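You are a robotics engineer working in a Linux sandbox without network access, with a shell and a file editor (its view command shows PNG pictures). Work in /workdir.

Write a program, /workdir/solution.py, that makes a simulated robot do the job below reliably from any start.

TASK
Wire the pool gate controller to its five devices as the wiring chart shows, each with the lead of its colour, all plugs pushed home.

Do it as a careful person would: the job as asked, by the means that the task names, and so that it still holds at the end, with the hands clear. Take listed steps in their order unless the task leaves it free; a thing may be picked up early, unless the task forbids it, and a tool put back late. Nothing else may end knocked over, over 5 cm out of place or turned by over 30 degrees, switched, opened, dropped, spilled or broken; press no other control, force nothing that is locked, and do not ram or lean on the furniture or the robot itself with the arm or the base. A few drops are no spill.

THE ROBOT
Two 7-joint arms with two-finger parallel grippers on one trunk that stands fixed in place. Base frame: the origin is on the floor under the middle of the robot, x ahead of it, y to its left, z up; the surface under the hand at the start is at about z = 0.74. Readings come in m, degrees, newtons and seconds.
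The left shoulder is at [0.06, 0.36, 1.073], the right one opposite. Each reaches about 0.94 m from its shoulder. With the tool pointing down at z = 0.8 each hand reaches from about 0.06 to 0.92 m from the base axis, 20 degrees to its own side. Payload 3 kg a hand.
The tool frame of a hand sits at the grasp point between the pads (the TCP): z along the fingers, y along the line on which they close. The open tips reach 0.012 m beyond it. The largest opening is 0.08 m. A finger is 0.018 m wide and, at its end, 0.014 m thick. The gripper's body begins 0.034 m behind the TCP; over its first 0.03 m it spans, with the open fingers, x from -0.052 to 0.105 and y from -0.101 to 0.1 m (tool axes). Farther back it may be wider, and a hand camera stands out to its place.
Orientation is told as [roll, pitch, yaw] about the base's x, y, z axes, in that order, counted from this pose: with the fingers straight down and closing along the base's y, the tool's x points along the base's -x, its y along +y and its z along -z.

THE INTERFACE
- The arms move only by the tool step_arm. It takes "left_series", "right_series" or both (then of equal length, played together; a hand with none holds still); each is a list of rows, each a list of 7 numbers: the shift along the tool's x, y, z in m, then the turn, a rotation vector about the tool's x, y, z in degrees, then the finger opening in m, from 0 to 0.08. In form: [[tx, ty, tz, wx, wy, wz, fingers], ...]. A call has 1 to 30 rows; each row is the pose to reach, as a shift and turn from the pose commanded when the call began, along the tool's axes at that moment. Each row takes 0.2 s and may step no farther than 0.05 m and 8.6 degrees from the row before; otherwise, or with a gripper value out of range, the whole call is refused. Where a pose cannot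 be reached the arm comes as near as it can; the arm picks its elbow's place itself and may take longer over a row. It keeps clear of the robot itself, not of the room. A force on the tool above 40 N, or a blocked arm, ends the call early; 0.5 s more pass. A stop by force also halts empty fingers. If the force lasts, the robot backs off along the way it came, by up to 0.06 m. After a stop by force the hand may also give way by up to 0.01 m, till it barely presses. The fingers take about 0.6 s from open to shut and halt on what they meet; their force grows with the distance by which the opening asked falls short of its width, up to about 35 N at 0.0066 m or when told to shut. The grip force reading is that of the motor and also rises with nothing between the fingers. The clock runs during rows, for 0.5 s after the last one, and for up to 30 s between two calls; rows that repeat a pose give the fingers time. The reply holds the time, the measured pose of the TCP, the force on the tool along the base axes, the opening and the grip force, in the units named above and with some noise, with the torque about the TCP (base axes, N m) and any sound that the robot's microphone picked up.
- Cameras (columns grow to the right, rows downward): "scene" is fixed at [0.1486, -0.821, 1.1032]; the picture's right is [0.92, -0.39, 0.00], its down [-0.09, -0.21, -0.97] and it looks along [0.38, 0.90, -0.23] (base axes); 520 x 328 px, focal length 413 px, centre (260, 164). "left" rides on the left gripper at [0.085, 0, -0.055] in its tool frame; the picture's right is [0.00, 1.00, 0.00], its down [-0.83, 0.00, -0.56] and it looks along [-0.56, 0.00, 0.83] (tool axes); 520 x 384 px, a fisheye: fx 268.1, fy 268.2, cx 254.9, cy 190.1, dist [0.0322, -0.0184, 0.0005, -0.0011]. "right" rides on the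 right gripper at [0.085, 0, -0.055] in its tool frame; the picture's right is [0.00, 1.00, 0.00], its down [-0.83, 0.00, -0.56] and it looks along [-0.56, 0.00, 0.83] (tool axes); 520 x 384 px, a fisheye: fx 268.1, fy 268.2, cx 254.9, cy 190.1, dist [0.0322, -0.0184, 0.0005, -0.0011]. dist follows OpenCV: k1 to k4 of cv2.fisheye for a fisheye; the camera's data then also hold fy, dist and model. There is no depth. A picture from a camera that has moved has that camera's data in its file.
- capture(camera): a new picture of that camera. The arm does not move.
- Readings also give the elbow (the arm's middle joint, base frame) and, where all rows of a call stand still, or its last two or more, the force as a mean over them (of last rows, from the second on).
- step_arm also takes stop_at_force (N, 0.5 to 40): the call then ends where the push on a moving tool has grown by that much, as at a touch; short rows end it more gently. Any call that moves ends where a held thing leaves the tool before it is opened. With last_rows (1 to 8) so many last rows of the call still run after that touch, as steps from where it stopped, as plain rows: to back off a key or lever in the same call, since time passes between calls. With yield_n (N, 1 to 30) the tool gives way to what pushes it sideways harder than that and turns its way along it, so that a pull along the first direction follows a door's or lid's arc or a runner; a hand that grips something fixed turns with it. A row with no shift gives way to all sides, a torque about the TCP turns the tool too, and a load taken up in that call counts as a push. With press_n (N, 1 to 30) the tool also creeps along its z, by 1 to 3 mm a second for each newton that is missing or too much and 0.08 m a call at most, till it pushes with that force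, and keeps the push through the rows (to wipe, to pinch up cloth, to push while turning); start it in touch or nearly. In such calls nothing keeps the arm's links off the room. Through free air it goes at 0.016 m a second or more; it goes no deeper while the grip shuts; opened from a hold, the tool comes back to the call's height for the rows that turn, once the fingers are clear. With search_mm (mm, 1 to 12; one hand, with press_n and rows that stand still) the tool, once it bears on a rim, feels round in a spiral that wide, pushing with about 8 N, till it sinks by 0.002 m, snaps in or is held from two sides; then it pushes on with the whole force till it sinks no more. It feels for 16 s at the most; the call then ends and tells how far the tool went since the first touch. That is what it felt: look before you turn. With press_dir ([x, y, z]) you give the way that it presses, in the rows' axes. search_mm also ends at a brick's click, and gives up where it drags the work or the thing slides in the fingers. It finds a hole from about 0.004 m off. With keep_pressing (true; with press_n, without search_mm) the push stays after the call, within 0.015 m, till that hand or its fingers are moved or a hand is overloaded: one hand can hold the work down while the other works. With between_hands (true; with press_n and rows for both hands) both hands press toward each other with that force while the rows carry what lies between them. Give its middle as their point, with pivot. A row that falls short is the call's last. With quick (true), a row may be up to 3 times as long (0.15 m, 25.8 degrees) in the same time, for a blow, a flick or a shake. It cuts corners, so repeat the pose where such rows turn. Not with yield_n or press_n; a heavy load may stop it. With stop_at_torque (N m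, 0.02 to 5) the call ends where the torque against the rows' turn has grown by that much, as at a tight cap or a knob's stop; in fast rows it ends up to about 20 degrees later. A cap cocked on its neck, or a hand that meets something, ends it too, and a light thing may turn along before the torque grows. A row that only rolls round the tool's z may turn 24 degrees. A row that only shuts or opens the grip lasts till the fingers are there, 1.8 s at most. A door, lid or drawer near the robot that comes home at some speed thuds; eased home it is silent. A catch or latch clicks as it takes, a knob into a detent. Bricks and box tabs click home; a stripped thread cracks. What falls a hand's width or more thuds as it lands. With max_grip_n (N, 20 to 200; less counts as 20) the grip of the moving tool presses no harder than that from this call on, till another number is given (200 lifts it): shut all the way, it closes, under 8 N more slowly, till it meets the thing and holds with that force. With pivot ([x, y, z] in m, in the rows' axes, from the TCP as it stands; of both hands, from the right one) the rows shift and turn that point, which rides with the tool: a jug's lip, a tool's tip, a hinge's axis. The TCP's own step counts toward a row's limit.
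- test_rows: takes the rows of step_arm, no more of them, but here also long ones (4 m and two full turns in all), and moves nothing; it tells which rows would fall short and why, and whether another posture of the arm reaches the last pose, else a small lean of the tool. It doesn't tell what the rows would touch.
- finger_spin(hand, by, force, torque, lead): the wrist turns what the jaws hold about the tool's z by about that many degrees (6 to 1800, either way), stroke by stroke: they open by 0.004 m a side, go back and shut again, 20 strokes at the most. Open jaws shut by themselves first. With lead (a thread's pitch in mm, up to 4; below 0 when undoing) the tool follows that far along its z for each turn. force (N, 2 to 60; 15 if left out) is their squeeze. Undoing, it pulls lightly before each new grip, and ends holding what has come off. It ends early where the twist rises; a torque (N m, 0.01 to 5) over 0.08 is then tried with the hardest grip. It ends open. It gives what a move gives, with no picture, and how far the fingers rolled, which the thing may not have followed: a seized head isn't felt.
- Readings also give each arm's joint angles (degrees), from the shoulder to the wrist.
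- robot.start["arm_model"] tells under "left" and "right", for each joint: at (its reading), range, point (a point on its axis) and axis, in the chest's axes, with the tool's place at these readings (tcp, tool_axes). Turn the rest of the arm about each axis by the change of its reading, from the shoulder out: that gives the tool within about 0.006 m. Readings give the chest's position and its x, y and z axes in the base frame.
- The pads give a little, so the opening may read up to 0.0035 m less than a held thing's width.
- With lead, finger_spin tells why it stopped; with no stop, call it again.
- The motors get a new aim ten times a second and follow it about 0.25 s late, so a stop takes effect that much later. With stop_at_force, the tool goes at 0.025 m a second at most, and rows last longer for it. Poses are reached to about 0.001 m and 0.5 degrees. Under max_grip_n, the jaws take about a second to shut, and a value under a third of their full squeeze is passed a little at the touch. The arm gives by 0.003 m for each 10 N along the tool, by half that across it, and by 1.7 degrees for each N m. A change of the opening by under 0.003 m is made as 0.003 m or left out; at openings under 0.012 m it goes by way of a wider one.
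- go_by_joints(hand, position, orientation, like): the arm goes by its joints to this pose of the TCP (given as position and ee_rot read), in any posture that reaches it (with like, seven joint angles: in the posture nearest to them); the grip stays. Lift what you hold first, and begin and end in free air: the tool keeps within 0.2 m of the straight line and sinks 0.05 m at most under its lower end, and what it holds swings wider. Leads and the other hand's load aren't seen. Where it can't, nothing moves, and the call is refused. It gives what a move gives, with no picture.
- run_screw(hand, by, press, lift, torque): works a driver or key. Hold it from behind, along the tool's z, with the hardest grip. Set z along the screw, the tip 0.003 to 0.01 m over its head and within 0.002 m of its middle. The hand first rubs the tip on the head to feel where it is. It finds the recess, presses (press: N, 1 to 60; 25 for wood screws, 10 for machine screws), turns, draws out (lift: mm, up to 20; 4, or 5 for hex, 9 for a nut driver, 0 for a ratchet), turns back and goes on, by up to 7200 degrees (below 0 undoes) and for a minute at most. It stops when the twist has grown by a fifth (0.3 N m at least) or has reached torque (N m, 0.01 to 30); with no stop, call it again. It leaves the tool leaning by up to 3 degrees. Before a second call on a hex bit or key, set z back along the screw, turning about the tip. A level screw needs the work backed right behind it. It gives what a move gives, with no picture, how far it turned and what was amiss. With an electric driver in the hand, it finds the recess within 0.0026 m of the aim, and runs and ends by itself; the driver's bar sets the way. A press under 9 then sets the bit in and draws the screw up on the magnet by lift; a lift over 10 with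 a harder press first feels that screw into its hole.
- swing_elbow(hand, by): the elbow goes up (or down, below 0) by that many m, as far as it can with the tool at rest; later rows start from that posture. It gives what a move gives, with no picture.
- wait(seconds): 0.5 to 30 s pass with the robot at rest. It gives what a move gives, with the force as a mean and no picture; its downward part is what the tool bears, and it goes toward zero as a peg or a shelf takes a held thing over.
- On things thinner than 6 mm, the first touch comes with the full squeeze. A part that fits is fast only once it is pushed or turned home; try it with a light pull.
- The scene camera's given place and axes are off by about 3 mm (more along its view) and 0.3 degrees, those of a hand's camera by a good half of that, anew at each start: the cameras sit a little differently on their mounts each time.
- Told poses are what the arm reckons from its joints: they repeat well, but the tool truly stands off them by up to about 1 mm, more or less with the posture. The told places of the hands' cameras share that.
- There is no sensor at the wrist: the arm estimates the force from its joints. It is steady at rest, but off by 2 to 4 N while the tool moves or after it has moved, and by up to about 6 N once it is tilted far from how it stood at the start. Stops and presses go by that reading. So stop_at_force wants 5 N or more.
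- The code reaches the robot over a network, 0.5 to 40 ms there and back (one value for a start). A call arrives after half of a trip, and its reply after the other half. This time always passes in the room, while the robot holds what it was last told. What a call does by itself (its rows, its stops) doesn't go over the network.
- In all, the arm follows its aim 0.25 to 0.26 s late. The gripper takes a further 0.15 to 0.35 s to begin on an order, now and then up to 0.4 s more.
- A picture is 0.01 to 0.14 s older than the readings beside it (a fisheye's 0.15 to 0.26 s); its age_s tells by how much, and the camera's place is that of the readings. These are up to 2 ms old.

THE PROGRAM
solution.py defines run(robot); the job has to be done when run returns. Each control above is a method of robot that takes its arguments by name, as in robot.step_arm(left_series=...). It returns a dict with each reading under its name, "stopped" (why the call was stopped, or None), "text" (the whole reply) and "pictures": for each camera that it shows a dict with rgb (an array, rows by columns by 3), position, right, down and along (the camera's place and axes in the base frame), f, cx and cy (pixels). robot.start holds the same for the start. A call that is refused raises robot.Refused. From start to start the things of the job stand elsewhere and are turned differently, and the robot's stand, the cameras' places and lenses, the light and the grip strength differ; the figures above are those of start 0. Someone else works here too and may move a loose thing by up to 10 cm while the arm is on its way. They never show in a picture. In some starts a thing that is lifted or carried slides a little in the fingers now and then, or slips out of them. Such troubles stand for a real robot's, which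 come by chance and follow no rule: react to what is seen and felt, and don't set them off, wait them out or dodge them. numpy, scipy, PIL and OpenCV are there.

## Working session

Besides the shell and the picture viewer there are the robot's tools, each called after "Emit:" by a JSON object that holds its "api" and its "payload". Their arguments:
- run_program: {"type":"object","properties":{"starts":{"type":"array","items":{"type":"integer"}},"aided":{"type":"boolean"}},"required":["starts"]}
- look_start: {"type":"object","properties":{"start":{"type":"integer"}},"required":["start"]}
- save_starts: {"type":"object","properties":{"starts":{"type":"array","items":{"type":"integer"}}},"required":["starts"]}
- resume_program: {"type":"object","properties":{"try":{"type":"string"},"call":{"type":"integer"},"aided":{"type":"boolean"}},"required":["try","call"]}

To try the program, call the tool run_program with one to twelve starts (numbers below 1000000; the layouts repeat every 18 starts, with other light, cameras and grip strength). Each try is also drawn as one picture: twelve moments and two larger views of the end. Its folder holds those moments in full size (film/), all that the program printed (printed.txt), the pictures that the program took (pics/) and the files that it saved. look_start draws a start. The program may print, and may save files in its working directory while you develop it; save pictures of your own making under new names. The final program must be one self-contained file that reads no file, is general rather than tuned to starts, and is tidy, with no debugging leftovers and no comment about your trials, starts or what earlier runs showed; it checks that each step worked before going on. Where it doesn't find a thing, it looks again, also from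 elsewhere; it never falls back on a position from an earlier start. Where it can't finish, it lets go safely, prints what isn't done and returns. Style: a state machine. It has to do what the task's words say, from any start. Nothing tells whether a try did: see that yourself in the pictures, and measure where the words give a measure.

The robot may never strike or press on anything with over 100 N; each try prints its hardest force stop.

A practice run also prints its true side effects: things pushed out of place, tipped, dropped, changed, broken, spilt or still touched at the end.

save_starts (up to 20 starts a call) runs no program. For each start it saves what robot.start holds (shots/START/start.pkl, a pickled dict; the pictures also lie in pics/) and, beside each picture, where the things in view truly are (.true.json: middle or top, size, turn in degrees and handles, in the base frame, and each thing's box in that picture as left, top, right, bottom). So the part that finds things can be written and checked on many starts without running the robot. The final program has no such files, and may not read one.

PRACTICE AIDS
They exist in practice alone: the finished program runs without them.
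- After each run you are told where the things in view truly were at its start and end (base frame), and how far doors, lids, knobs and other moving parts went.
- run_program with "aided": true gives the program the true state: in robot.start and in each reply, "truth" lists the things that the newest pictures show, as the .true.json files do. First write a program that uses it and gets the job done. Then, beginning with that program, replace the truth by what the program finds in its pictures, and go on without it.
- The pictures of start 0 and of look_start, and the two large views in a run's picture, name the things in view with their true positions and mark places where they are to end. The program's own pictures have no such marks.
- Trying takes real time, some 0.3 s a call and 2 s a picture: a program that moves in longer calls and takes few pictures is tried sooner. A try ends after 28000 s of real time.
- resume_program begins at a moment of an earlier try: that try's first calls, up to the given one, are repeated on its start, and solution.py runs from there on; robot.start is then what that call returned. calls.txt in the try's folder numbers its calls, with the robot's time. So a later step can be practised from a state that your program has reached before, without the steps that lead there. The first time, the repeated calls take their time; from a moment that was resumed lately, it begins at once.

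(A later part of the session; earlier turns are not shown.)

```bash
cd /workdir && cat src/e_plan.py; cat rs.py; cat dev.py; cat dev2.py; cat xg.py
```

```text
# --------------------------------------------------------- choosing a hold

WORK_LEAN = 35.0
WORK_FACING = camera_ahead(WORK_LEAN, 0)
GRIP_BACK = 0.008
SHORT_REACH = 0.085
LEAD_SPAN = 0.46
LAY_RISE = 0.035
HOVER = 0.07
CARRY_X, CARRY_HEIGHT = -0.115, 0.095
SURE_MERIT, LEAST_MERIT = 1.7, 1.3


def block(low, high):
    """Points that fill a box given in mm."""
    return grid_of(*(np.linspace(a, b, (b - a) // 13 + 2) for a, b in zip(low, high))).reshape(-1, 3) / 1000


# The hand in the tool's axes: body, motor, camera and wrist, and one finger from its pad outwards.
HAND_POINTS = np.vstack([block((-21, -101, -100), (21, 101, -34)), block((-52, -16, -85), (-21, 16, -46)),
                         block((21, -16, -85), (105, 16, -62)), block((78, -16, -85), (105, 16, -49))]
                        + [[radius * heading(yaw) - back * UP for yaw in range(0, 360, 15)]
                           for back, radius in ((0.11, 0.09), (0.15, 0.09), (0.2, 0.07), (0.26, 0.07))])
FINGER_POINTS = np.array([[x, y * thickness, z] for x in (-9, 0, 9) for y in (0, 0.5, 1) for z, thickness in
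                          ((12, 14), (4, 14), (-4, 15), (-12, 18), (-23, 23), (-34, 26))]) / 1000


@functools.lru_cache(maxsize=None)
def finger_points(opening):
    finger = FINGER_POINTS + [0.0, opening / 2, 0.0]
    return np.vstack([finger, finger * [1, -1, 1]])


def tcp_height(lean, gap):
    """Height of the TCP at which the fingertips are `gap` over the table."""
    return gap + 0.012 * np.cos(np.radians(lean)) + 0.009 * np.sin(np.radians(lean))


def carrying(y):
    """The hand's pose as it carries a plug along the panel."""
    return np.array([CARRY_X, y, CARRY_HEIGHT]), WORK_FACING


class Relief:
    """Heights of the fixed things and the seated plugs, widened by a margin."""

    PITCH = 0.002
    X, Y = np.arange(-0.1, 0.08, PITCH), np.arange(-0.46, 0.46, PITCH)

    def __init__(self, seated, margin=0.005):
        self.height = np.zeros((len(self.X), len(self.Y)))
        for low, high in fixed_boxes(seated):
            inside = np.outer((self.X > low[0] - margin) & (self.X < high[0] + margin),
                              (self.Y > low[1] - margin) & (self.Y < high[1] + margin))
            self.height = np.maximum(self.height, inside * (high[2] + margin))

    def admits(self, place, facing, opening):
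        """Whether the hand can come straight down to a pose."""
        points = np.vstack([HAND_POINTS, finger_points(opening)]) @ facing.T + place
        cells = np.round((points[:, :2] - [self.X[0], self.Y[0]]) / self.PITCH).astype(int)
        return (points[:, 2] > self.height[tuple(np.clip(cells, 0, np.subtract(self.height.shape, 1)).T)]).all()


class Hold:
    """A way to take a lead, `reach` behind the middle of a plug's body.

    The jaws come down turned by `skew` from the lead, which lines up with
    them as they shut; with a skew near 180 the plug points back under the hand.
    """

    def __init__(self, plug, point, along, reach, skew, lean, gap, opening, cost):
        self.plug, self.reach, self.lean, self.gap, self.opening, self.cost = plug, reach, lean, gap, opening, cost
        self.yaw, self.backwards = round(wrap(along + skew)), abs(skew) > 90
        self.place, self.facing = np.r_[point[:2], tcp_height(lean, gap)], camera_ahead(lean, self.yaw)
        self.on_body = reach < BODY_HALF[0]
        self.arm, self.to_socket = None, False

    def onward(self):
        """Poses to which the arm has to get from this hold."""
        return [(self.place + HOVER * UP, self.facing)] + [carrying(self.place[1])] * self.to_socket

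    def laying(self, place, yaw):
        """The hand's pose when the plug it holds lies at a place."""
        return (np.r_[(place - self.reach * heading(yaw))[:2], self.place[2]],
                camera_ahead(self.lean, yaw + 180 * self.backwards))


def opening_for(width, span, skew, play):
    """Opening that passes a thing lying askew between jaws which come down `span` along it."""
    slant = np.radians(min(abs(skew), abs(180 - abs(skew))))
    return round(width / np.cos(slant) + span * np.tan(slant) + 2 * play, 3)


def body_holds(plug, reaches, leans, ways):
    return [Hold(plug, plug.points([-reach, 0, 0]), plug.yaw, reach, way + skew, lean, gap,
                 opening_for(0.015, 0.024, skew, play), abs(skew) / 40 + way / 400 + abs(lean - WORK_LEAN) / 100
                 + 30 * gap + 30 * (0.0065 - play) + 15 * abs(reach - GRIP_BACK))
            for reach, lean, way, skew, gap, play in itertools.product(
                reaches, leans, ways, (0, -8, 8, -16, 16), (0.0015, 0.006), (0.0065, 0.0035))]


def working_holds(plug):
    """Holds from which a plug can be pushed into its socket."""
    holds = body_holds(plug, [GRIP_BACK], [WORK_LEAN], [0])
    for hold in holds:
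        hold.to_socket = True
    return holds


def moving_holds(plug):
    """Holds, on the body or the cable, by which a plug can be brought elsewhere."""
    holds = body_holds(plug, [GRIP_BACK, -0.004], [WORK_LEAN, 15.0], [0, 180])
    run = np.cumsum(np.linalg.norm(np.diff([plug.place, *plug.cable], axis=0)[:, :2], axis=1))
    for k in range(2, len(plug.cable) - 2, 2):
        along = bearing(plug.cable[k - 2] - plug.cable[k + 2])
        cost = 0.2 + 4 * run[k] + 0.8 * (run[k] > SHORT_REACH)
        holds += [Hold(plug, plug.cable[k], along, run[k], way + skew, lean, 0.0008,
                       opening_for(0.0045, 0.008, skew, 0.005), cost + abs(skew) / 150 + way / 300)
                  for lean, way, skew in itertools.product((WORK_LEAN, 42.0), (0, 180), (0, -20, 20, -40, 40, -55, 55))]
    return [hold for hold in holds if plug.seen or hold.reach >= SHORT_REACH]


def off_band(x):
    """Distance from the strip of the table on which a plug is easy to take."""
    return np.maximum(np.abs(x + 0.17) - 0.04, 0)


class Scene:
    """The loose plugs that some pictures show, and the ways to take and lay them."""

    def __init__(self, pictures, seated, phantoms):
        self.plan, self.relief, self.plugs = Plan(pictures, seated), Relief(seated), []
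        self.seated, self.doubtful = set(seated), []
        for colour, (port, device, _) in CHART.items():
            sockets = [name for name in (device, port) if name not in seated]
            plugs = self._loose_plugs(colour, len(sockets), phantoms)
            plugs.sort(key=lambda plug: -plug.place[1] * SOCKETS[device][0])
            if len(plugs) < len(sockets):
                sockets.sort(key=lambda name: sum(abs(SOCKETS[name][0] - plug.place[1]) for plug in plugs))
            for plug, socket in zip(plugs, sockets):
                self.adopt(plug, socket)
        self.any_cable = np.max(list(self.plan.cables.values()), axis=0)
        self.foreign = {colour: np.max([layer for other, layer in self.plan.cables.items() if other != colour], axis=0)
                        for colour in TINTS}
        self.crowding = {colour: cv2.GaussianBlur(layer, (0, 0), 0.012 / Plan.PITCH)
                         for colour, layer in self.foreign.items()}

    def _loose_plugs(self, colour, count, phantoms):
        """The likeliest plugs of a colour; `phantoms` are those that a close look did not bear out."""
        def discount(plug):
            return 0.4 * sum(other.colour == colour and np.linalg.norm(other.place - plug.place) < 0.02
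                             for other in phantoms)

        found = sorted(((merit - discount(plug), plug) for merit, plug in self.plan.find_plugs(colour, count)),
                       key=lambda pair: -pair[0])[:count]
        if sum(merit > SURE_MERIT for merit, _ in found) < count:
            self.doubtful.append(colour)
        plugs = [plug for merit, plug in found if merit > LEAST_MERIT]
        if len(plugs) < count:
            for stand_in in filter(None, [self.plan.find_exit(colour)] + [plug for _, plug in found[len(plugs):]]):
                stand_in.seen = False
                return plugs + [stand_in]
        return plugs

    def adopt(self, plug, socket):
        """Enter a plug as the one for a socket, in place of an earlier sighting."""
        plug.socket, plug.cable = socket, self.plan.trace_cable(plug)
        plug.covered = sum((cover_along(picture, plug) for picture in self.plan.witnesses(plug.place, 1)), 0 * STATIONS)
        self.plugs = [plug] + [other for other in self.plugs
                               if other.colour != plug.colour or np.linalg.norm(other.place - plug.place) > 0.02]

    def _present(self, layer, place, yaw, along, across):
        """How surely, from 0 to 1, a layer shows something in a patch."""
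        points = place + np.array([[x, y, 0.0] for x in along for y in across]) @ np.array(
            [heading(yaw), heading(yaw + 90), UP])
        return np.clip(2.5 * self.plan.read(layer, points).max() - 0.5, 0, 1)

    def clutter(self, hold):
        """Cost of what the fingers would land on or catch."""
        plug, half = hold.plug, hold.opening / 2
        present = functools.partial(self._present, place=hold.place, yaw=hold.yaw, along=(-0.003, 0.0015, 0.006))
        beneath = np.outer([-1, 1], half + np.linspace(0.0, 0.015, 6)).ravel()
        cables = max(present(self.foreign[plug.colour] if hold.on_body else self.any_cable, across=beneath),
                     present(self.foreign[plug.colour], across=np.linspace(-half, half, 9)))
        cost = cables * (0.25 if hold.gap > 0.005 else 2.0)
        if hold.on_body:
            cost += 0.6 * plug.covered.max() + 3.4 * plug.covered[np.abs(STATIONS + hold.reach) < 0.013].max()
        else:
            cost += 3 * (1 - min(present(layers[plug.colour], across=[-0.002, 0.0, 0.002])
                                 for layers in (self.plan.cables, self.plan.grounded)))
        fingers = np.vstack([finger_points(hold.opening), finger_points(0.0)]) @ hold.facing.T + hold.place
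        for other in self.plugs:
            if other.seen and np.linalg.norm(other.place - hold.place) < 0.09 and not (other is plug and hold.on_body):
                own = (fingers - other.place) @ other.axes
                if min(box_distance(own, -BODY_HALF, BODY_HALF).min(),
                       box_distance(own, [-0.027, -0.004, -0.01], [0.026, 0.004, 0.004]).min()) < 0.0025:
                    cost += 4.0
        return cost

    def best_hold(self, holds, arms, extra=lambda hold: 0.0):
        """The cheapest of the holds that one of the arms can take, or None."""
        holds, best = sorted(holds, key=lambda hold: hold.cost), None
        for hold in holds:
            if best and hold.cost >= best.cost:
                break
            if not self.relief.admits(hold.place, hold.facing, hold.opening):
                continue
            hold.cost += self.clutter(hold) + extra(hold)
            if hold.reach >= SHORT_REACH:
                hold.cost += 3 * np.clip(1 - self.draw_end(hold)[1] / 0.04, 0, 1)
            if not best or hold.cost < best.cost:
                hold.arm = able_arm(arms, hold.place, hold.facing, hold.onward())
                best = hold if hold.arm else best
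        return best

    def anchors(self, plug):
        """The place at which a plug's lead is plugged in already, if there is one."""
        return [socket_place(name) for name in self.seated if SOCKETS[name][1] == plug.colour]

    def other_end(self, plug):
        """Where the other end of a plug's lead is, as far as is known."""
        loose = [other.place for other in self.plugs if other.colour == plug.colour and other.socket != plug.socket]
        return [*self.anchors(plug), *loose, plug.place - 0.3 * heading(plug.yaw)][0]

    def slack_to(self, plug, places, reach):
        """Cable to spare if the lead is held at these places, `reach` behind a plug."""
        return LEAD_SPAN - reach - sum(np.linalg.norm(places - anchor, axis=-1) for anchor in self.anchors(plug))

    def draw_end(self, hold):
        """Where to pull a cable that is held far from its plug, and how much that frees the plug."""
        start = hold.plug.place
        ends = grid_of(np.arange(-0.215, -0.1, 0.02), hold.place[1] + np.arange(-0.18, 0.19, 0.02),
                       hold.place[2] + LAY_RISE).reshape(-1, 3)
        pulled = np.maximum(np.linalg.norm(ends - start, axis=1) - hold.reach, 0)
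        landings = start + (ends - start) * (pulled / (pulled + hold.reach))[:, None]
        crowding = self.plan.read(self.crowding[hold.plug.colour], [start, *landings])
        gains = (off_band(start[0]) - off_band(landings[:, 0]) + 0.12 * (crowding[0] - crowding[1:])
                 + 0.7 * np.minimum(pulled, 0.06 if hold.plug.seen else 0.2)
                 - 0.12 * np.linalg.norm(ends - hold.place, axis=1)
                 + np.minimum(self.slack_to(hold.plug, ends, hold.reach), 0) * 3)
        return ends[np.argmax(gains)], gains.max()

    def _spots(self, hold, urge):
        """Places and yaws at which the held plug might be laid, the cheapest first, with their costs."""
        plug, hand, far_end = hold.plug, hold.arm.place, self.other_end(hold.plug)
        others = np.reshape([other.place for other in self.plugs if other.socket != plug.socket], (-1, 3))
        pivot = plug.cable[:50][-1] if len(plug.cable) > 20 else far_end
        spots = []
        for x, y, yaw in itertools.product(np.arange(-0.11, -0.225, -0.015), np.arange(-0.48, 0.49, 0.02),
                                           range(-100, 101, 20)):
            place = np.array([x, y, BODY_HALF[2]])
            rear, held = place - (hold.reach + 0.04) * heading(yaw), place - hold.reach * heading(yaw)
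            travel = np.linalg.norm(held - hand)
            if travel > 0.24 or rear[0] < -0.245 or self.slack_to(plug, rear, hold.reach + 0.02) < 0:
                continue
            trail = np.linspace(rear, pivot, 12)
            crowding = (3 * np.clip(1 - np.linalg.norm(others - place, axis=1) / 0.06, 0, 1).sum()
                        + 0.5 * np.clip(1 - np.linalg.norm(others[:, None] - trail, axis=2).min(1) / 0.03, 0, 1).sum()
                        + self._present(self.foreign[plug.colour], place, yaw,
                                        np.arange(-0.025, 0.026, 0.005), [-0.01, -0.005, 0, 0.005, 0.01]))
            strain = (0.35 * sum((wrap(yaw - bearing(rear - end)) / 90) ** 2 for end in (pivot, far_end))
                      + 3 * abs(np.linalg.norm(held - pivot) - np.linalg.norm(hand - pivot)))
            spots.append((crowding + strain + 4 * travel + 3 * max(0.0, -0.19 - rear[0])
                          + urge * abs(y - SOCKETS[plug.socket][0]), place, yaw))
        return sorted(spots, key=lambda spot: spot[0])

    def lay_route(self, hold, arms, urge):
        """Poses that take the held plug to a free spot where one of the arms can take it.

        `urge` is the cost of each metre between that spot and the plug's socket.
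        Failing such a spot they bring it nearer to its socket; failing that too, None.
        """
        plug, arm, crowded = hold.plug, hold.arm, Relief(SOCKETS, 0.012)
        out = np.r_[min(arm.place[0], -0.11), arm.place[1:]], arm.facing
        spares, joints = [], np.array(arm.read("joint angles"))
        for cost, place, yaw in self._spots(hold, urge):
            end = hold.laying(place, yaw)
            route = [out, (end[0] + LAY_RISE * UP, end[1]), end]
            spin = turn_between(out[1], end[1])
            if (np.linalg.norm(spin) > 110 or not self.relief.admits(*end, hold.opening) or not all(
                    self.relief.admits(out[0] + share * (route[1][0] - out[0]), turn_by(share * spin) @ out[1], 0.015)
                    for share in (0.25, 0.5, 0.75))):
                continue
            ready = working_holds(Plug(plug.colour, place, turn("z", yaw)))[0]
            if (crowded.admits(ready.place, ready.facing, ready.opening)
                    and able_arm(arms, ready.place, ready.facing, ready.onward())
                    and arm.reaches(*end) and arm.follow(route, joints) is not None):
                return route
            spares.append((cost + 10 * abs(place[1] - SOCKETS[plug.socket][0]) + abs(yaw) / 100, route))
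        return next((route for _, route in sorted(spares, key=lambda spare: spare[0])
                     if arm.reaches(*route[-1]) and arm.follow(route, joints) is not None), None)


def able_arm(arms, place, facing, onward=()):
    """The arm that reaches a pose and can go on from it; the one on that side if both do."""
    return next((arm for arm in sorted(arms, key=lambda arm: -arm.side * place[1])
                 if arm.reaches(place, facing, onward)), None)


def is_free(plug, relief, arms=None):
    """Whether the fixed things leave room for a working hold on a plug, by one of `arms` if given."""
    return any(relief.admits(hold.place, hold.facing, hold.opening)
               and (arms is None or able_arm(arms, hold.place, hold.facing, hold.onward()))
               for hold in working_holds(plug)[::4])
# rs.py RUN CALL 'python lines run with j' : build a solution that resumes there
import sys,pickle,glob,os,re,numpy as np
run,call=sys.argv[1],int(sys.argv[2]); cal={}
for f in sorted(glob.glob(f'runs/{run}/[0-9]*.pkl'),key=lambda f:int(os.path.basename(f)[:-4]))[9:16]:
    d=pickle.load(open(f,'rb')); cal[d['hand']]=[np.array(c).tolist() for c in d['cal']]
seated={}
for l in open(f'runs/{run}/story.txt'):
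    w=l.split()
    if not w or not w[0].isdigit() or int(w[0])>call: continue
    if w[1]=='gap':
        name=' '.join(w[2:-1]); g=w[-1]
        if g=='None' or float(g)>2.2: seated.pop(name,None)
        else: seated[name]=float(g)/1000
s=f'''
def run(robot):
    global SPY,STORY
    SPY=Spy(robot); STORY=open('story.txt','w'); j=DevJob(SPY); SPY.arms=j.arms; cal={cal!r}
    for h,a in j.arms.items(): a.settle(np.array(cal[h][0]),Frame(*cal[h][1]))
    for name in SOCKETS: j.servers[name]=[arm for arm in j.arms.values() if all(arm.reaches(working_place(seated_plug(name, out)), WORK_FACING) for out in (-0.01, 0.06))]
    j.seated={seated!r}; j.locate=j.survey
    {(sys.argv[3] if len(sys.argv)>3 else 'pass').replace(chr(10),chr(10)+'    ')}
    j.run(); print('actions',j.actions,'calls',SPY.n,'clock',SPY.last['clock'])
'''
open('xr.py','w').write(s); os.system('sh mk.sh dev2.py xr.py'); print(seated)


# ---- development harness
import pickle, time as _time
class Spy:
    def __init__(s, robot):
        s.r = robot; s.start = robot.start; s.Refused = robot.Refused; s.n = 0; s.log = open('log.txt', 'w'); s.tag = ''; s.last = {k: v for k, v in s.start.items() if k != 'pictures'}
    def cal(s, h):
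        a = s.__dict__.get('arms', {}).get(h)
        return dict(cal=(a.mount, (*a.frame.origin, a.frame.yaw))) if a else {}
    def __getattr__(s, name):
        f = getattr(s.r, name)
        def g(**kw):
            t = _time.time()
            try: r = f(**kw)
            except s.Refused as e:
                print(s.n, name, 'REFUSED', e, file=s.log, flush=True); raise
            s.n += 1
            h = kw.get('hand') or kw.get('camera') or ('left' if 'left_series' in kw else 'right' if 'right_series' in kw else None)
            if name == 'capture':
                pickle.dump(dict(pic=dict(r['pictures'][h]), hand=h, tag=s.tag, **s.cal(h), read=s.last, truth=r.get('truth')), open(f'{s.n:03d}.pkl', 'wb'))
                print(s.n, name, h, f'{_time.time()-t:.1f}s', file=s.log, flush=True)
            elif h and name != 'test_rows':
                extra = [l for l in r['text'].split('\n') if not l.startswith(('left', 'right', 'clock', 'chest'))]
                print(s.n, f"t={r['clock']:.0f}", name[:4], h, r[h+'_position'], r[h+'_ee_rot'], 'F', r[h+'_force'], 'w', r[h+'_grip_width'], np.round(r[h+'_joint angles']).astype(int).tolist(), r['stopped'] or '', extra or '', f'{_time.time()-t:.1f}s', file=s.log, flush=True)
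            if name not in ('capture', 'test_rows'): s.last = {k: v for k, v in r.items() if k != 'pictures'}
            return r
        return g
COL=dict(green=(0,160,0),red=(0,0,255),yellow=(0,220,230),orange=(0,130,255),blue=(255,60,0))
def draw_plan(pl,plugs,sc=1.5,extra=()):
    im=np.full(pl.cables['red'].shape+(3,),255.); im[pl.X>0]=200
    for c in TINTS: a=pl.cables[c][...,None]; im=im*(1-a)+a*np.array(COL[c])
    im=cv2.resize(im[::-1,::-1].astype(np.uint8),None,fx=sc,fy=sc,interpolation=cv2.INTER_CUBIC)
    px=lambda p:(np.c_[(pl.Y[-1]-p[:,1])/pl.PITCH+.5,(pl.X[-1]-p[:,0])/pl.PITCH+.5]*sc-.5).round().astype(np.int32)
    for p in plugs:
        cv2.polylines(im,[px(p.points(np.array([[.013,.0075,0],[.026,0,0],[.013,-.0075,0],[-.013,-.0075,0],[-.013,.0075,0]])))],True,(0,0,0),1)
        if p.cable is not None: cv2.polylines(im,[px(p.cable)],False,(0,0,0),1)
    for e in extra: cv2.polylines(im,[px(np.array(e))],False,(255,0,255),1)
    return im
import traceback
def say(*a):
    print(*a, file=SPY.log, flush=True); print(SPY.n,*a, file=STORY, flush=True)
def hs(h): return f"{h.arm.hand[0] if h.arm else '-'} {h.plug.colour}->{h.plug.socket} at{(h.plug.place[:2]*1000).round().astype(int).tolist()} y{h.plug.yaw:.0f} {'' if h.plug.seen else 'UNSEEN '}reach{h.reach*1000:.0f} hy{h.yaw} l{h.lean:.0f} g{h.gap*1000:.0f} o{h.opening*1000:.0f} c{h.cost:.1f}"
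_fit=sight_held; LAST={}
def sight_held(picture,guess):
    r=_fit(picture,guess); LAST['fit']=None if r is None else np.r_[(r.place-guess.place)*1000,r.pitch-guess.pitch].round(1)
    pickle.dump((guess.colour,guess.place,guess.axes),open(f'guess{SPY.n:03d}.pk','wb')); return r
class DevJob(Job):
    k=0
    def run(s):
        after={s.locate:s.report,s.recover:s.finish,s.finish:s.report}; state=s.locate
        while state:
            try: state=s.step(state)
            except (Trouble,ValueError,s.robot.Refused) as t: print(f"{state.__name__}: {t}"); state=after.get(state,s.recover)
    def step(s,state):
        name=state.__name__; n0=SPY.n
        try: nxt=state()
        except (Trouble,s.robot.Refused) as e:
            say('!',name,e); raise
        except Exception:
            say(traceback.format_exc()); raise
        if name=='choose':
            what='BLANK' if s.blanks else 'rake '+s.arm.hand if s.purpose=='rake' else 'RESEAT '+s.socket if s.purpose=='reseat' else s.purpose+' '+hs(s.hold)
            say(f'#{s.k}',what,'doubt' if s.scene.doubtful else '',*s.scene.doubtful)
            ex=[] if s.purpose in('rake','reseat') or s.blanks else [[s.hold.place-heading(s.hold.yaw+90)*(s.hold.opening/2+.014),s.hold.place+heading(s.hold.yaw+90)*(s.hold.opening/2+.014)]]
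            cv2.imwrite(f'plan{s.k:02d}.png',draw_plan(s.scene.plan,s.scene.plugs,1.0,ex)); s.k+=1
        if name=='take' and nxt!=s.grasp: say('  replan',s.hold and round(s.hold.cost,1))
        if name=='grasp': say('  took',hs(s.hold)[-38:],'w',s.arm.read('grip_width'))
        if name=='lay': say('  laid',(s.arm.place[:2]*1000).round(),round(np.degrees(np.arctan2(s.arm.facing[1,2],s.arm.facing[0,2]))))
        if name=='aim': say('  aim',LAST['fit'],nxt.__name__)
        if name=='push': say('  push',((s.arm.place-s.tool_pose(0)[0])*1000).round(1),'search'*(SPY.n-n0>2),'S'*('snap' in s.arm.heard))
        if name=='ease' and SPY.n>n0: say('  ease',SPY.n-n0,'S'*('snap' in s.arm.heard),nxt.__name__)
        if name=='stretch' and SPY.n>n0+2: say('  stretched')
        if name=='draw': say('  drew',(s.arm.place[:2]*1000).round())
        if name in('release','inspect','reseat'): say('  '+name,nxt.__name__,10-len(s.undone()))
        pop=any('pop' in a.heard for a in s.arms.values())
        if pop and not s.pop: say('  POP in',name)
        s.pop=pop
        return nxt
    pop=False
    def tow(s,*p):
        r=Job.tow(s,*p)
        if not r: say('  SNAG',(s.arm.reply['stopped'] or '')[-30:])
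        return r
    def gap_at(s,name):
        g=Job.gap_at(s,name); say('    gap',name,None if g is None else round(g*1000,1)); return g
def run(robot):
    global SPY,STORY
    SPY=Spy(robot); STORY=open('story.txt','w'); j=DevJob(SPY); SPY.arms=j.arms
    j.run(); print('actions',j.actions,'calls',SPY.n,'clock',SPY.last['clock'])
import sys
body=sys.argv[1].replace(';;','\n    ')
open('solution.py','w').write('''
import numpy as np
def run(robot):
    H='left' if robot.start['left_position'][2]<robot.start['right_position'][2] else 'right'
    def show(r):
        print(r['clock'],r[H+'_position'],r[H+'_ee_rot'],'F',r[H+'_force'],'w',r[H+'_grip_width'],r[H+'_grip_force'],(r['stopped'] or '')[:90],[l for l in r['text'].split('\\n') if l.startswith(('heard','stops'))]); return r
    def G(*ws,**k): return show(robot.step_arm(**{H+'_series':[[0,0,0,0,0,0,w] for w in ws]},**k))
    def S(d,w,**k): return show(robot.step_arm(**{H+'_series':[[*d,0,0,0,w]]},**k))
    '''+body+'\n')
```

```bash
cd /workdir && sed -n 1,60p src/b_panel.py; grep -n "turn_over" runs/036_start78/story.txt runs/036_start79/story.txt; grep -n "def tip_is_level" -A22 src/d_sight.py; grep -n "def sight_held" -A22 src/d_sight.py; grep -n "^class Plug" -A40 src/d_sight.py
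```

```text
# ------------------------------------------------------------------- panel

SOCKET_HEIGHT = 0.050
BOARD = (np.array([0.060, -0.43, 0.0]), np.array([0.085, 0.43, 0.47]))

# Housings from left to right: middle, width, height, grey value of the face.
HOUSINGS = {"power supply": (0.335, 0.105, 0.090, 75),
            "card reader": (0.215, 0.070, 0.120, 35),
            "controller": (0.000, 0.250, 0.140, 135),
            "exit button": (-0.210, 0.070, 0.116, 130),
            "gate strike": (-0.295, 0.045, 0.130, 135),
            "network box": (-0.375, 0.070, 0.084, 190)}
PORTS = {"EXIT": 0.090, "POWER": 0.045, "NETWORK": 0.0, "STRIKE": -0.045, "READER": -0.090}

# The wiring chart: lead colour, controller port, device, kind of plug.
CHART = {"green": ("EXIT", "exit button", "jack"),
         "red": ("POWER", "power supply", "barrel"),
         "yellow": ("NETWORK", "network box", "flat"),
         "orange": ("STRIKE", "gate strike", "barrel"),
         "blue": ("READER", "card reader", "flat")}

# Width, height and length of each kind of plug's metal tip.
TIPS = {"jack": (0.0035, 0.0035, 0.014), "barrel": (0.0055, 0.0055, 0.010), "flat": (0.0117, 0.008, 0.013)}


# Every socket by name: its place along the panel and the lead that belongs in it.
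SOCKETS = {}
for _colour, (_port, _device, _) in CHART.items():
    SOCKETS[_device] = HOUSINGS[_device][0], _colour
    SOCKETS[_port] = PORTS[_port], _colour


def socket_place(name):
    return np.array([0.0, SOCKETS[name][0], SOCKET_HEIGHT])


def fixed_boxes(seated=()):
    """Low and high corners of the board, the housings and what stands out from them."""
    boxes = [BOARD] + [([0.0, y - width / 2, 0.0], [0.06, y + width / 2, height])
                       for y, width, height, _ in HOUSINGS.values()]
    for name, half, bottom, top, depth in (("exit button", 0.018, 0.07, 0.106, 0.014),
                                           ("gate strike", 0.014, 0.074, 0.114, 0.008)):
        boxes.append(([-depth, HOUSINGS[name][0] - half, bottom], [0.0, HOUSINGS[name][0] + half, top]))
    return boxes + [(socket_place(name) - [0.048, 0.008, 0.008], socket_place(name) + [0.0, 0.008, 0.008])
                    for name in seated]


def draw_panel(y, z):
    """Grey sketch of the panel's front at the given places, and where it is defined."""
    y, z = np.meshgrid(y, z)
    sketch = np.where(z < 0.02, 95.0, 65.0)

    def paint(middle, width, bottom, top, grey):
        sketch[(np.abs(y - middle) <= width / 2) & (z >= bottom) & (z <= top)] = grey

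    for name, (middle, width, height, grey) in HOUSINGS.items():
        paint(middle, width, 0.0, height, grey)
        if name != "controller":
runs/036_start78/story.txt:61:457   aim [ -2.4   0.7  -2.9 -12.7] turn_over
runs/036_start78/story.txt:62:474   aim [ -0.1   0.2  -1.7 -11.9] turn_over
runs/036_start78/story.txt:63:491   aim [  0.2  -0.5   5.8 -15.2] turn_over
runs/036_start79/story.txt:19:162   aim [ 2.  -1.5  1.3  3.9] turn_over
318:def tip_is_level(picture, plug):
319-    """Whether a flat tip shows its wide side to a camera above it."""
320-    width, height, length = TIPS["flat"]
321-    across = np.arange(-45, 46) * 0.0002
322-
323-    def edge_strength(wide, high):
324-        face = plug.points(grid_of(BODY_HALF[0] + length * np.linspace(0.25, 0.8, 8), across, high / 2))
325-        slope = np.abs(np.gradient(picture.view.sample(picture.view.grey(), face).mean(0)))
326-        shifts = np.arange(-3, 4) * 0.0002
327-        return np.sqrt(np.interp(shifts - wide / 2, across, slope) * np.interp(shifts + wide / 2, across, slope)).max()
328-
329-    return edge_strength(width, height) > 0.7 * edge_strength(height, width)
311:def sight_held(picture, guess):
312-    """The plug in the jaws, which may have swivelled between the pads; None if the picture does not show it."""
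313-    fits = [fit_facets(picture, guess.pitched(angle, -0.008)) for angle in range(-24, 37, 12)]
314-    plug, score = max(fits, key=lambda fit: fit[1] - min(0.002 * (fit[0].pitch - guess.pitch) ** 2, 0.12))
315-    return plug if score > 0 else None
316-
317-
318-def tip_is_level(picture, plug):
319-    """Whether a flat tip shows its wide side to a camera above it."""
320-    width, height, length = TIPS["flat"]
321-    across = np.arange(-45, 46) * 0.0002
322-
323-    def edge_strength(wide, high):
324-        face = plug.points(grid_of(BODY_HALF[0] + length * np.linspace(0.25, 0.8, 8), across, high / 2))
325-        slope = np.abs(np.gradient(picture.view.sample(picture.view.grey(), face).mean(0)))
326-        shifts = np.arange(-3, 4) * 0.0002
327-        return np.sqrt(np.interp(shifts - wide / 2, across, slope) * np.interp(shifts + wide / 2, across, slope)).max()
328-
329-    return edge_strength(width, height) > 0.7 * edge_strength(height, width)
58:class Plug:
59-    """A plug's place (the middle of its body) and axes (x towards the tip)."""
60-
61-    def __init__(self, colour, place, axes):
62-        self.colour, self.place, self.axes = colour, np.array(place, float), axes
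63-        self.yaw, self.pitch = bearing(axes[:, 0]), np.degrees(np.arcsin(axes[2, 0]))
64-        self.cable, self.socket, self.covered, self.seen = None, None, None, True
65-
66-    def points(self, own):
67-        return np.asarray(own) @ self.axes.T + self.place
68-
69-    def changed(self, change):
70-        """The plug shifted (in mm) and turned, both in its own axes."""
71-        return Plug(self.colour, self.points(change[:3] / 1000), self.axes @ turn_by(change[3:]))
72-
73-    def pitched(self, angle, about=0.0):
74-        """The plug with its tip raised by an angle, turned about a point that far ahead of its middle."""
75-        axes = self.axes @ turn("y", -angle)
76-        return Plug(self.colour, self.place + about * (self.axes - axes)[:, 0], axes)
77-
78-
79-def outline_edges(picture, plug, reach):
80-    """Where a picture shows the edge of a plug's body near its expected outline.
81-
82-    Returns points of the body, their outward normals and the pixels found
83-    for them, and the number of points that were looked for.
84-    """
85-    view = picture.view
86-    pixels = view.project(plug.points(BODY_POINTS))
87-    ring = cv2.convexHull(pixels.astype(np.float32), returnPoints=False)[:, 0]
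88-    own, normals = [], []
89-    for a, b in zip(ring, np.roll(ring, -1)):
90-        edge = pixels[b] - pixels[a]
91-        count = int(np.linalg.norm(edge) / 1.5)
92-        own += [BODY_POINTS[a] + (BODY_POINTS[b] - BODY_POINTS[a]) * (k + 0.5) / count for k in range(count)]
93-        normals += [np.array([edge[1], -edge[0]]) / max(np.linalg.norm(edge), 1e-9)] * count
94-    own, normals = np.reshape(own, (-1, 3)), np.reshape(normals, (-1, 2))
95-    at = view.project(plug.points(own))
96-    wanted = read_pixels(picture.free, at) > 0.5
97-    for part in (BOOT_POINTS, tip_points(plug.colour)):
98-        shape = cv2.convexHull(view.project(plug.points(part)).astype(np.float32))
```

```bash
cd /workdir && awk '$1>=455 && $1<=500' runs/036_start78/log.txt | cut -c1-190; cat fm.py; cat fl.py
```

```text
455 t=769 step left [0.599, 0.3647, 0.7987] [-0.1, 35.2, -179.8] F [0.2, 0.4, 0.9] w 0.0143 [-61, 45, 51, 130, -133, 23, -80]   8.1s
457 capture left 1.4s
458 t=774 step left [0.5403, 0.3646, 0.8353] [-0.2, 34.7, 179.6] F [0.7, 0.6, -1.6] w 0.0143 [-71, 34, 59, 141, -134, 20, -75]   8.1s
459 t=780 step left [0.5395, 0.2097, 0.8348] [-0.2, 34.7, 179.6] F [0.1, 0.9, -0.3] w 0.0143 [-53, 38, 64, 141, -122, 36, -70]   15.5s
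460 t=786 step left [0.4641, 0.2104, 0.9308] [0.2, 35.0, 110.1] F [1.2, -1.6, -0.5] w 0.0143 [-50, 21, 51, 132, -142, -28, -106]   15.8s
461 t=788 go_b right [0.5155, -0.0437, 0.9298] [38.7, 38.6, -9.1] F [1.5, 1.4, -0.2] w 0.0602 [-49, 60, 76, 125, -8, 44, 49]   6.1s
462 t=789 go_b right [0.5005, 0.1135, 0.9178] [-0.7, 88.9, -70.5] F [1.0, 3.8, -1.8] w 0.0602 [-33, 90, 76, 115, 14, 30, 66]   3.4s
463 t=790 step right [0.5004, 0.1134, 0.9178] [0.5, 88.9, -69.3] F [1.0, 3.5, -1.5] w 0.0343 [-33, 90, 76, 115, 14, 30, 66]   1.2s
464 t=792 step right [0.4777, 0.1789, 0.9186] [0.3, 89.0, -69.5] F [0.3, 3.8, -2.2] w 0.0343 [-22, 87, 76, 110, 28, 26, 57]   2.9s
465 t=793 step right [0.4765, 0.1793, 0.9183] [-0.7, 89.0, -70.5] F [0.2, 4.5, -2.0] w 0.014 [-22, 87, 76, 111, 28, 26, 57]   1.0s
466 t=795 step right [0.4765, 0.1793, 0.9183] [-0.7, 89.0, -70.5] F [-0.4, 4.3, -2.2] w 0.0339 [-22, 87, 76, 111, 28, 26, 57]   1.3s
467 t=796 step right [0.5008, 0.1129, 0.9181] [-0.5, 88.9, -70.4] F [-0.6, 3.0, -2.3] w 0.0339 [-31, 83, 74, 114, 28, 32, 57]   1.5s
468 t=797 go_b right [0.5143, -0.044, 0.9295] [39.9, 40.2, -7.2] F [-0.4, 1.8, -0.8] w 0.0339 [-48, 58, 74, 124, -2, 46, 45]   3.1s
469 t=799 go_b right [0.5289, -0.2006, 0.9413] [0.2, 9.8, 0.1] F [1.5, 1.1, 0.6] w 0.0339 [-59, 31, 80, 128, -31, 60, 41]   2.8s
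470 t=804 step left [0.539, 0.2099, 0.835] [0.0, 34.9, 180.0] F [-0.3, 0.8, -0.2] w 0.0143 [-55, 40, 66, 141, -122, 38, -71]   13.6s
471 t=811 step left [0.5395, 0.365, 0.8353] [0.0, 34.9, 179.9] F [-0.2, 0.1, -1.1] w 0.0143 [-74, 36, 61, 141, -134, 21, -77]   17.0s
472 t=814 step left [0.602, 0.3635, 0.802] [0.0, 34.8, 179.4] F [0.0, 0.2, 0.2] w 0.0143 [-63, 46, 53, 129, -130, 24, -84]   7.6s
474 capture left 1.1s
475 t=819 step left [0.5389, 0.3636, 0.8344] [0.1, 35.3, -180.0] F [0.0, 0.5, -0.6] w 0.0143 [-74, 36, 61, 142, -134, 22, -76]   7.2s
476 t=826 step left [0.5394, 0.2101, 0.8347] [0.1, 35.2, -179.9] F [-0.4, 1.5, 0.1] w 0.0143 [-54, 40, 65, 141, -123, 38, -70]   11.9s
477 t=831 step left [0.465, 0.2098, 0.9292] [0.1, 35.3, 110.2] F [1.3, -0.5, -1.5] w 0.0143 [-48, 21, 49, 133, -138, -28, -109]   9.9s
478 t=833 go_b right [0.5153, -0.0439, 0.9286] [39.0, 38.4, -9.4] F [0.2, 2.3, 0.7] w 0.0339 [-49, 60, 75, 125, -8, 43, 49]   2.5s
479 t=834 go_b right [0.5008, 0.1135, 0.9163] [-16.9, 89.1, -86.7] F [0.9, 2.8, -1.7] w 0.0339 [-33, 90, 76, 115, 15, 30, 66]   2.5s
480 t=835 step right [0.501, 0.1131, 0.916] [-6.8, 89.1, -76.7] F [0.8, 3.1, -0.8] w 0.0339 [-33, 90, 76, 115, 15, 30, 65]   0.7s
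481 t=837 step right [0.4776, 0.179, 0.9165] [-5.6, 89.1, -75.5] F [-0.3, 4.9, -0.9] w 0.0339 [-22, 87, 75, 110, 28, 26, 57]   1.6s
482 t=838 step right [0.4774, 0.1791, 0.9165] [-4.0, 89.1, -73.9] F [-0.4, 5.1, -1.2] w 0.014 [-22, 87, 75, 110, 28, 26, 57]   1.1s
483 t=840 step right [0.4775, 0.1791, 0.9165] [-3.9, 89.1, -73.8] F [0.1, 5.0, -1.1] w 0.0339 [-22, 87, 75, 110, 28, 26, 57]   0.9s
484 t=841 step right [0.5004, 0.1136, 0.9166] [-4.0, 89.1, -73.9] F [0.3, 4.5, -1.6] w 0.0339 [-31, 83, 74, 114, 28, 32, 57]   1.6s
485 t=842 go_b right [0.5152, -0.0437, 0.9285] [39.9, 40.5, -7.2] F [2.1, 4.4, 0.1] w 0.0339 [-47, 58, 74, 123, -2, 46, 45]   2.6s
486 t=844 go_b right [0.5294, -0.2006, 0.9414] [0.1, 10.1, 0.1] F [2.4, 2.4, 0.2] w 0.0339 [-59, 31, 80, 128, -31, 61, 41]   1.8s
487 t=849 step left [0.5401, 0.21, 0.8348] [0.4, 35.0, -179.8] F [-1.0, 0.2, 0.1] w 0.0143 [-56, 43, 67, 141, -123, 39, -72]   9.2s
488 t=856 step left [0.5395, 0.3646, 0.8349] [0.4, 35.0, -179.4] F [-0.5, -0.4, -0.3] w 0.0143 [-76, 38, 62, 142, -133, 23, -79]   10.8s
489 t=859 step left [0.6025, 0.364, 0.8035] [0.4, 34.9, 179.5] F [-0.2, 2.1, -1.1] w 0.0143 [-65, 48, 54, 130, -130, 24, -86]   7.1s
491 capture left 1.1s
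492 t=862 step left [0.5743, 0.3644, 0.8033] [0.4, 34.9, 179.5] F [0.6, 0.0, -0.1] w 0.0143 [-68, 46, 56, 134, -134, 25, -82]   4.4s
493 t=864 step left [0.5385, 0.3649, 0.7997] [0.4, 35.0, -180.0] F [-0.2, -0.6, -0.2] w 0.0143 [-73, 45, 58, 140, -139, 27, -78]   4.1s
494 t=865 step left [0.5386, 0.3648, 0.7997] [0.4, 35.0, -180.0] F [-0.3, -0.6, -0.2] w 0.0143 [-73, 45, 58, 140, -139, 27, -78]   1.0s
495 t=870 step left [0.4403, 0.3419, 0.7904] [0.1, 35.0, -80.1] F [0.3, -0.5, 0.9] w 0.0143 [-59, 49, 69, 142, -82, 82, -8]   11.5s
496 t=872 step left [0.4403, 0.3419, 0.7577] [0.2, 35.0, -80.0] F [0.2, 0.3, 1.6] w 0.0143 [-55, 53, 64, 140, -86, 81, -5]   4.8s
497 t=873 step left [0.4404, 0.3419, 0.7577] [0.2, 34.9, -80.0] F [0.3, 0.5, 1.5] w 0.0262 [-55, 53, 64, 140, -86, 81, -5]   2.2s
498 t=874 step left [0.4402, 0.3425, 0.8081] [0.2, 34.9, -80.0] F [-0.3, 0.3, -0.3] w 0.0262 [-62, 48, 72, 143, -80, 82, -9]   2.3s
499 t=875 go_b right [0.5295, -0.2002, 0.9412] [0.0, 10.2, 0.1] F [2.9, 2.1, -0.8] w 0.0339 [-58, 31, 80, 128, -31, 61, 41]   0.9s
# fm.py RUN call,call,... [crop r0,r1,c0,c1] [scale] [per row]
from fl import *
run=sys.argv[1]; P=fpics(run)
L=[l.split() for l in open(f'runs/{run}/calls.txt')]
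M=dict(zip([int(w[0]) for w in L if w[3]=='capture'],P))
r0,r1,c0,c1=map(int,sys.argv[3].split(',')) if len(sys.argv)>3 else (0,384,0,520)
sc=float(sys.argv[4]) if len(sys.argv)>4 else 1; n=int(sys.argv[5]) if len(sys.argv)>5 else 3
im=[label(cv2.resize(cv2.imread(M[int(c)][2][:-5]+'.png')[r0:r1,c0:c1],None,fx=sc,fy=sc,interpolation=cv2.INTER_CUBIC),c) for c in sys.argv[2].split(',')]
im+=[im[0]*0]*(-len(im)%n)
cv2.imwrite('v/a.png',np.vstack([np.hstack(im[i:i+n]) for i in range(0,len(im),n)]))
from ld import *
def fpics(run):
    out=[]
    for f in sorted(glob.glob(f'runs/{run}/pics/*.json'),key=lambda f:int(os.path.basename(f).split('_')[0])):
        n,h=os.path.basename(f)[:-5].split('_')[:2]
        if int(n)==0 or 'true' in f: continue
        out.append((int(n),h,f))
    return out
def fview(p,opening=0.08,mount=np.zeros(6),frame=Frame()):
    d=json.load(open(p[2])); d['rgb']=cv2.imread(p[2][:-5]+'.png')[...,::-1].copy(); v=View(d,p[1],opening,mount,frame); v.name=p[0]; return v
def fcal(run):
    f=f'runs/{run}/cal.pk'
    if not os.path.exists(f):
        P=fpics(run); panel,score=find_panel([fview(p) for p in P[:2]])
        panel,mounts,n=calibrate([fview(p,frame=panel) for p in P[2:8]],panel,0.0003)
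        pickle.dump(((*panel.origin,panel.yaw),mounts),open(f,'wb')); print(score,n)
    fr,m=pickle.load(open(f,'rb')); return Frame(*fr),m
def fviews(run,nums,opening=0.06):
    fr,m=fcal(run); return [fview(p,opening,m[p[1]],fr) for p in fpics(run) if p[0] in nums]
class FakeRobot:
    def __init__(s,start): s.start=pickle.load(open(f'shots/{start}/start.pkl','rb'))
def farms(start,frame):
    r=FakeRobot(start); arms={h:Arm(r,h) for h in HANDS}
    for a in arms.values(): a.settle(np.zeros(6),frame)
    return arms
```

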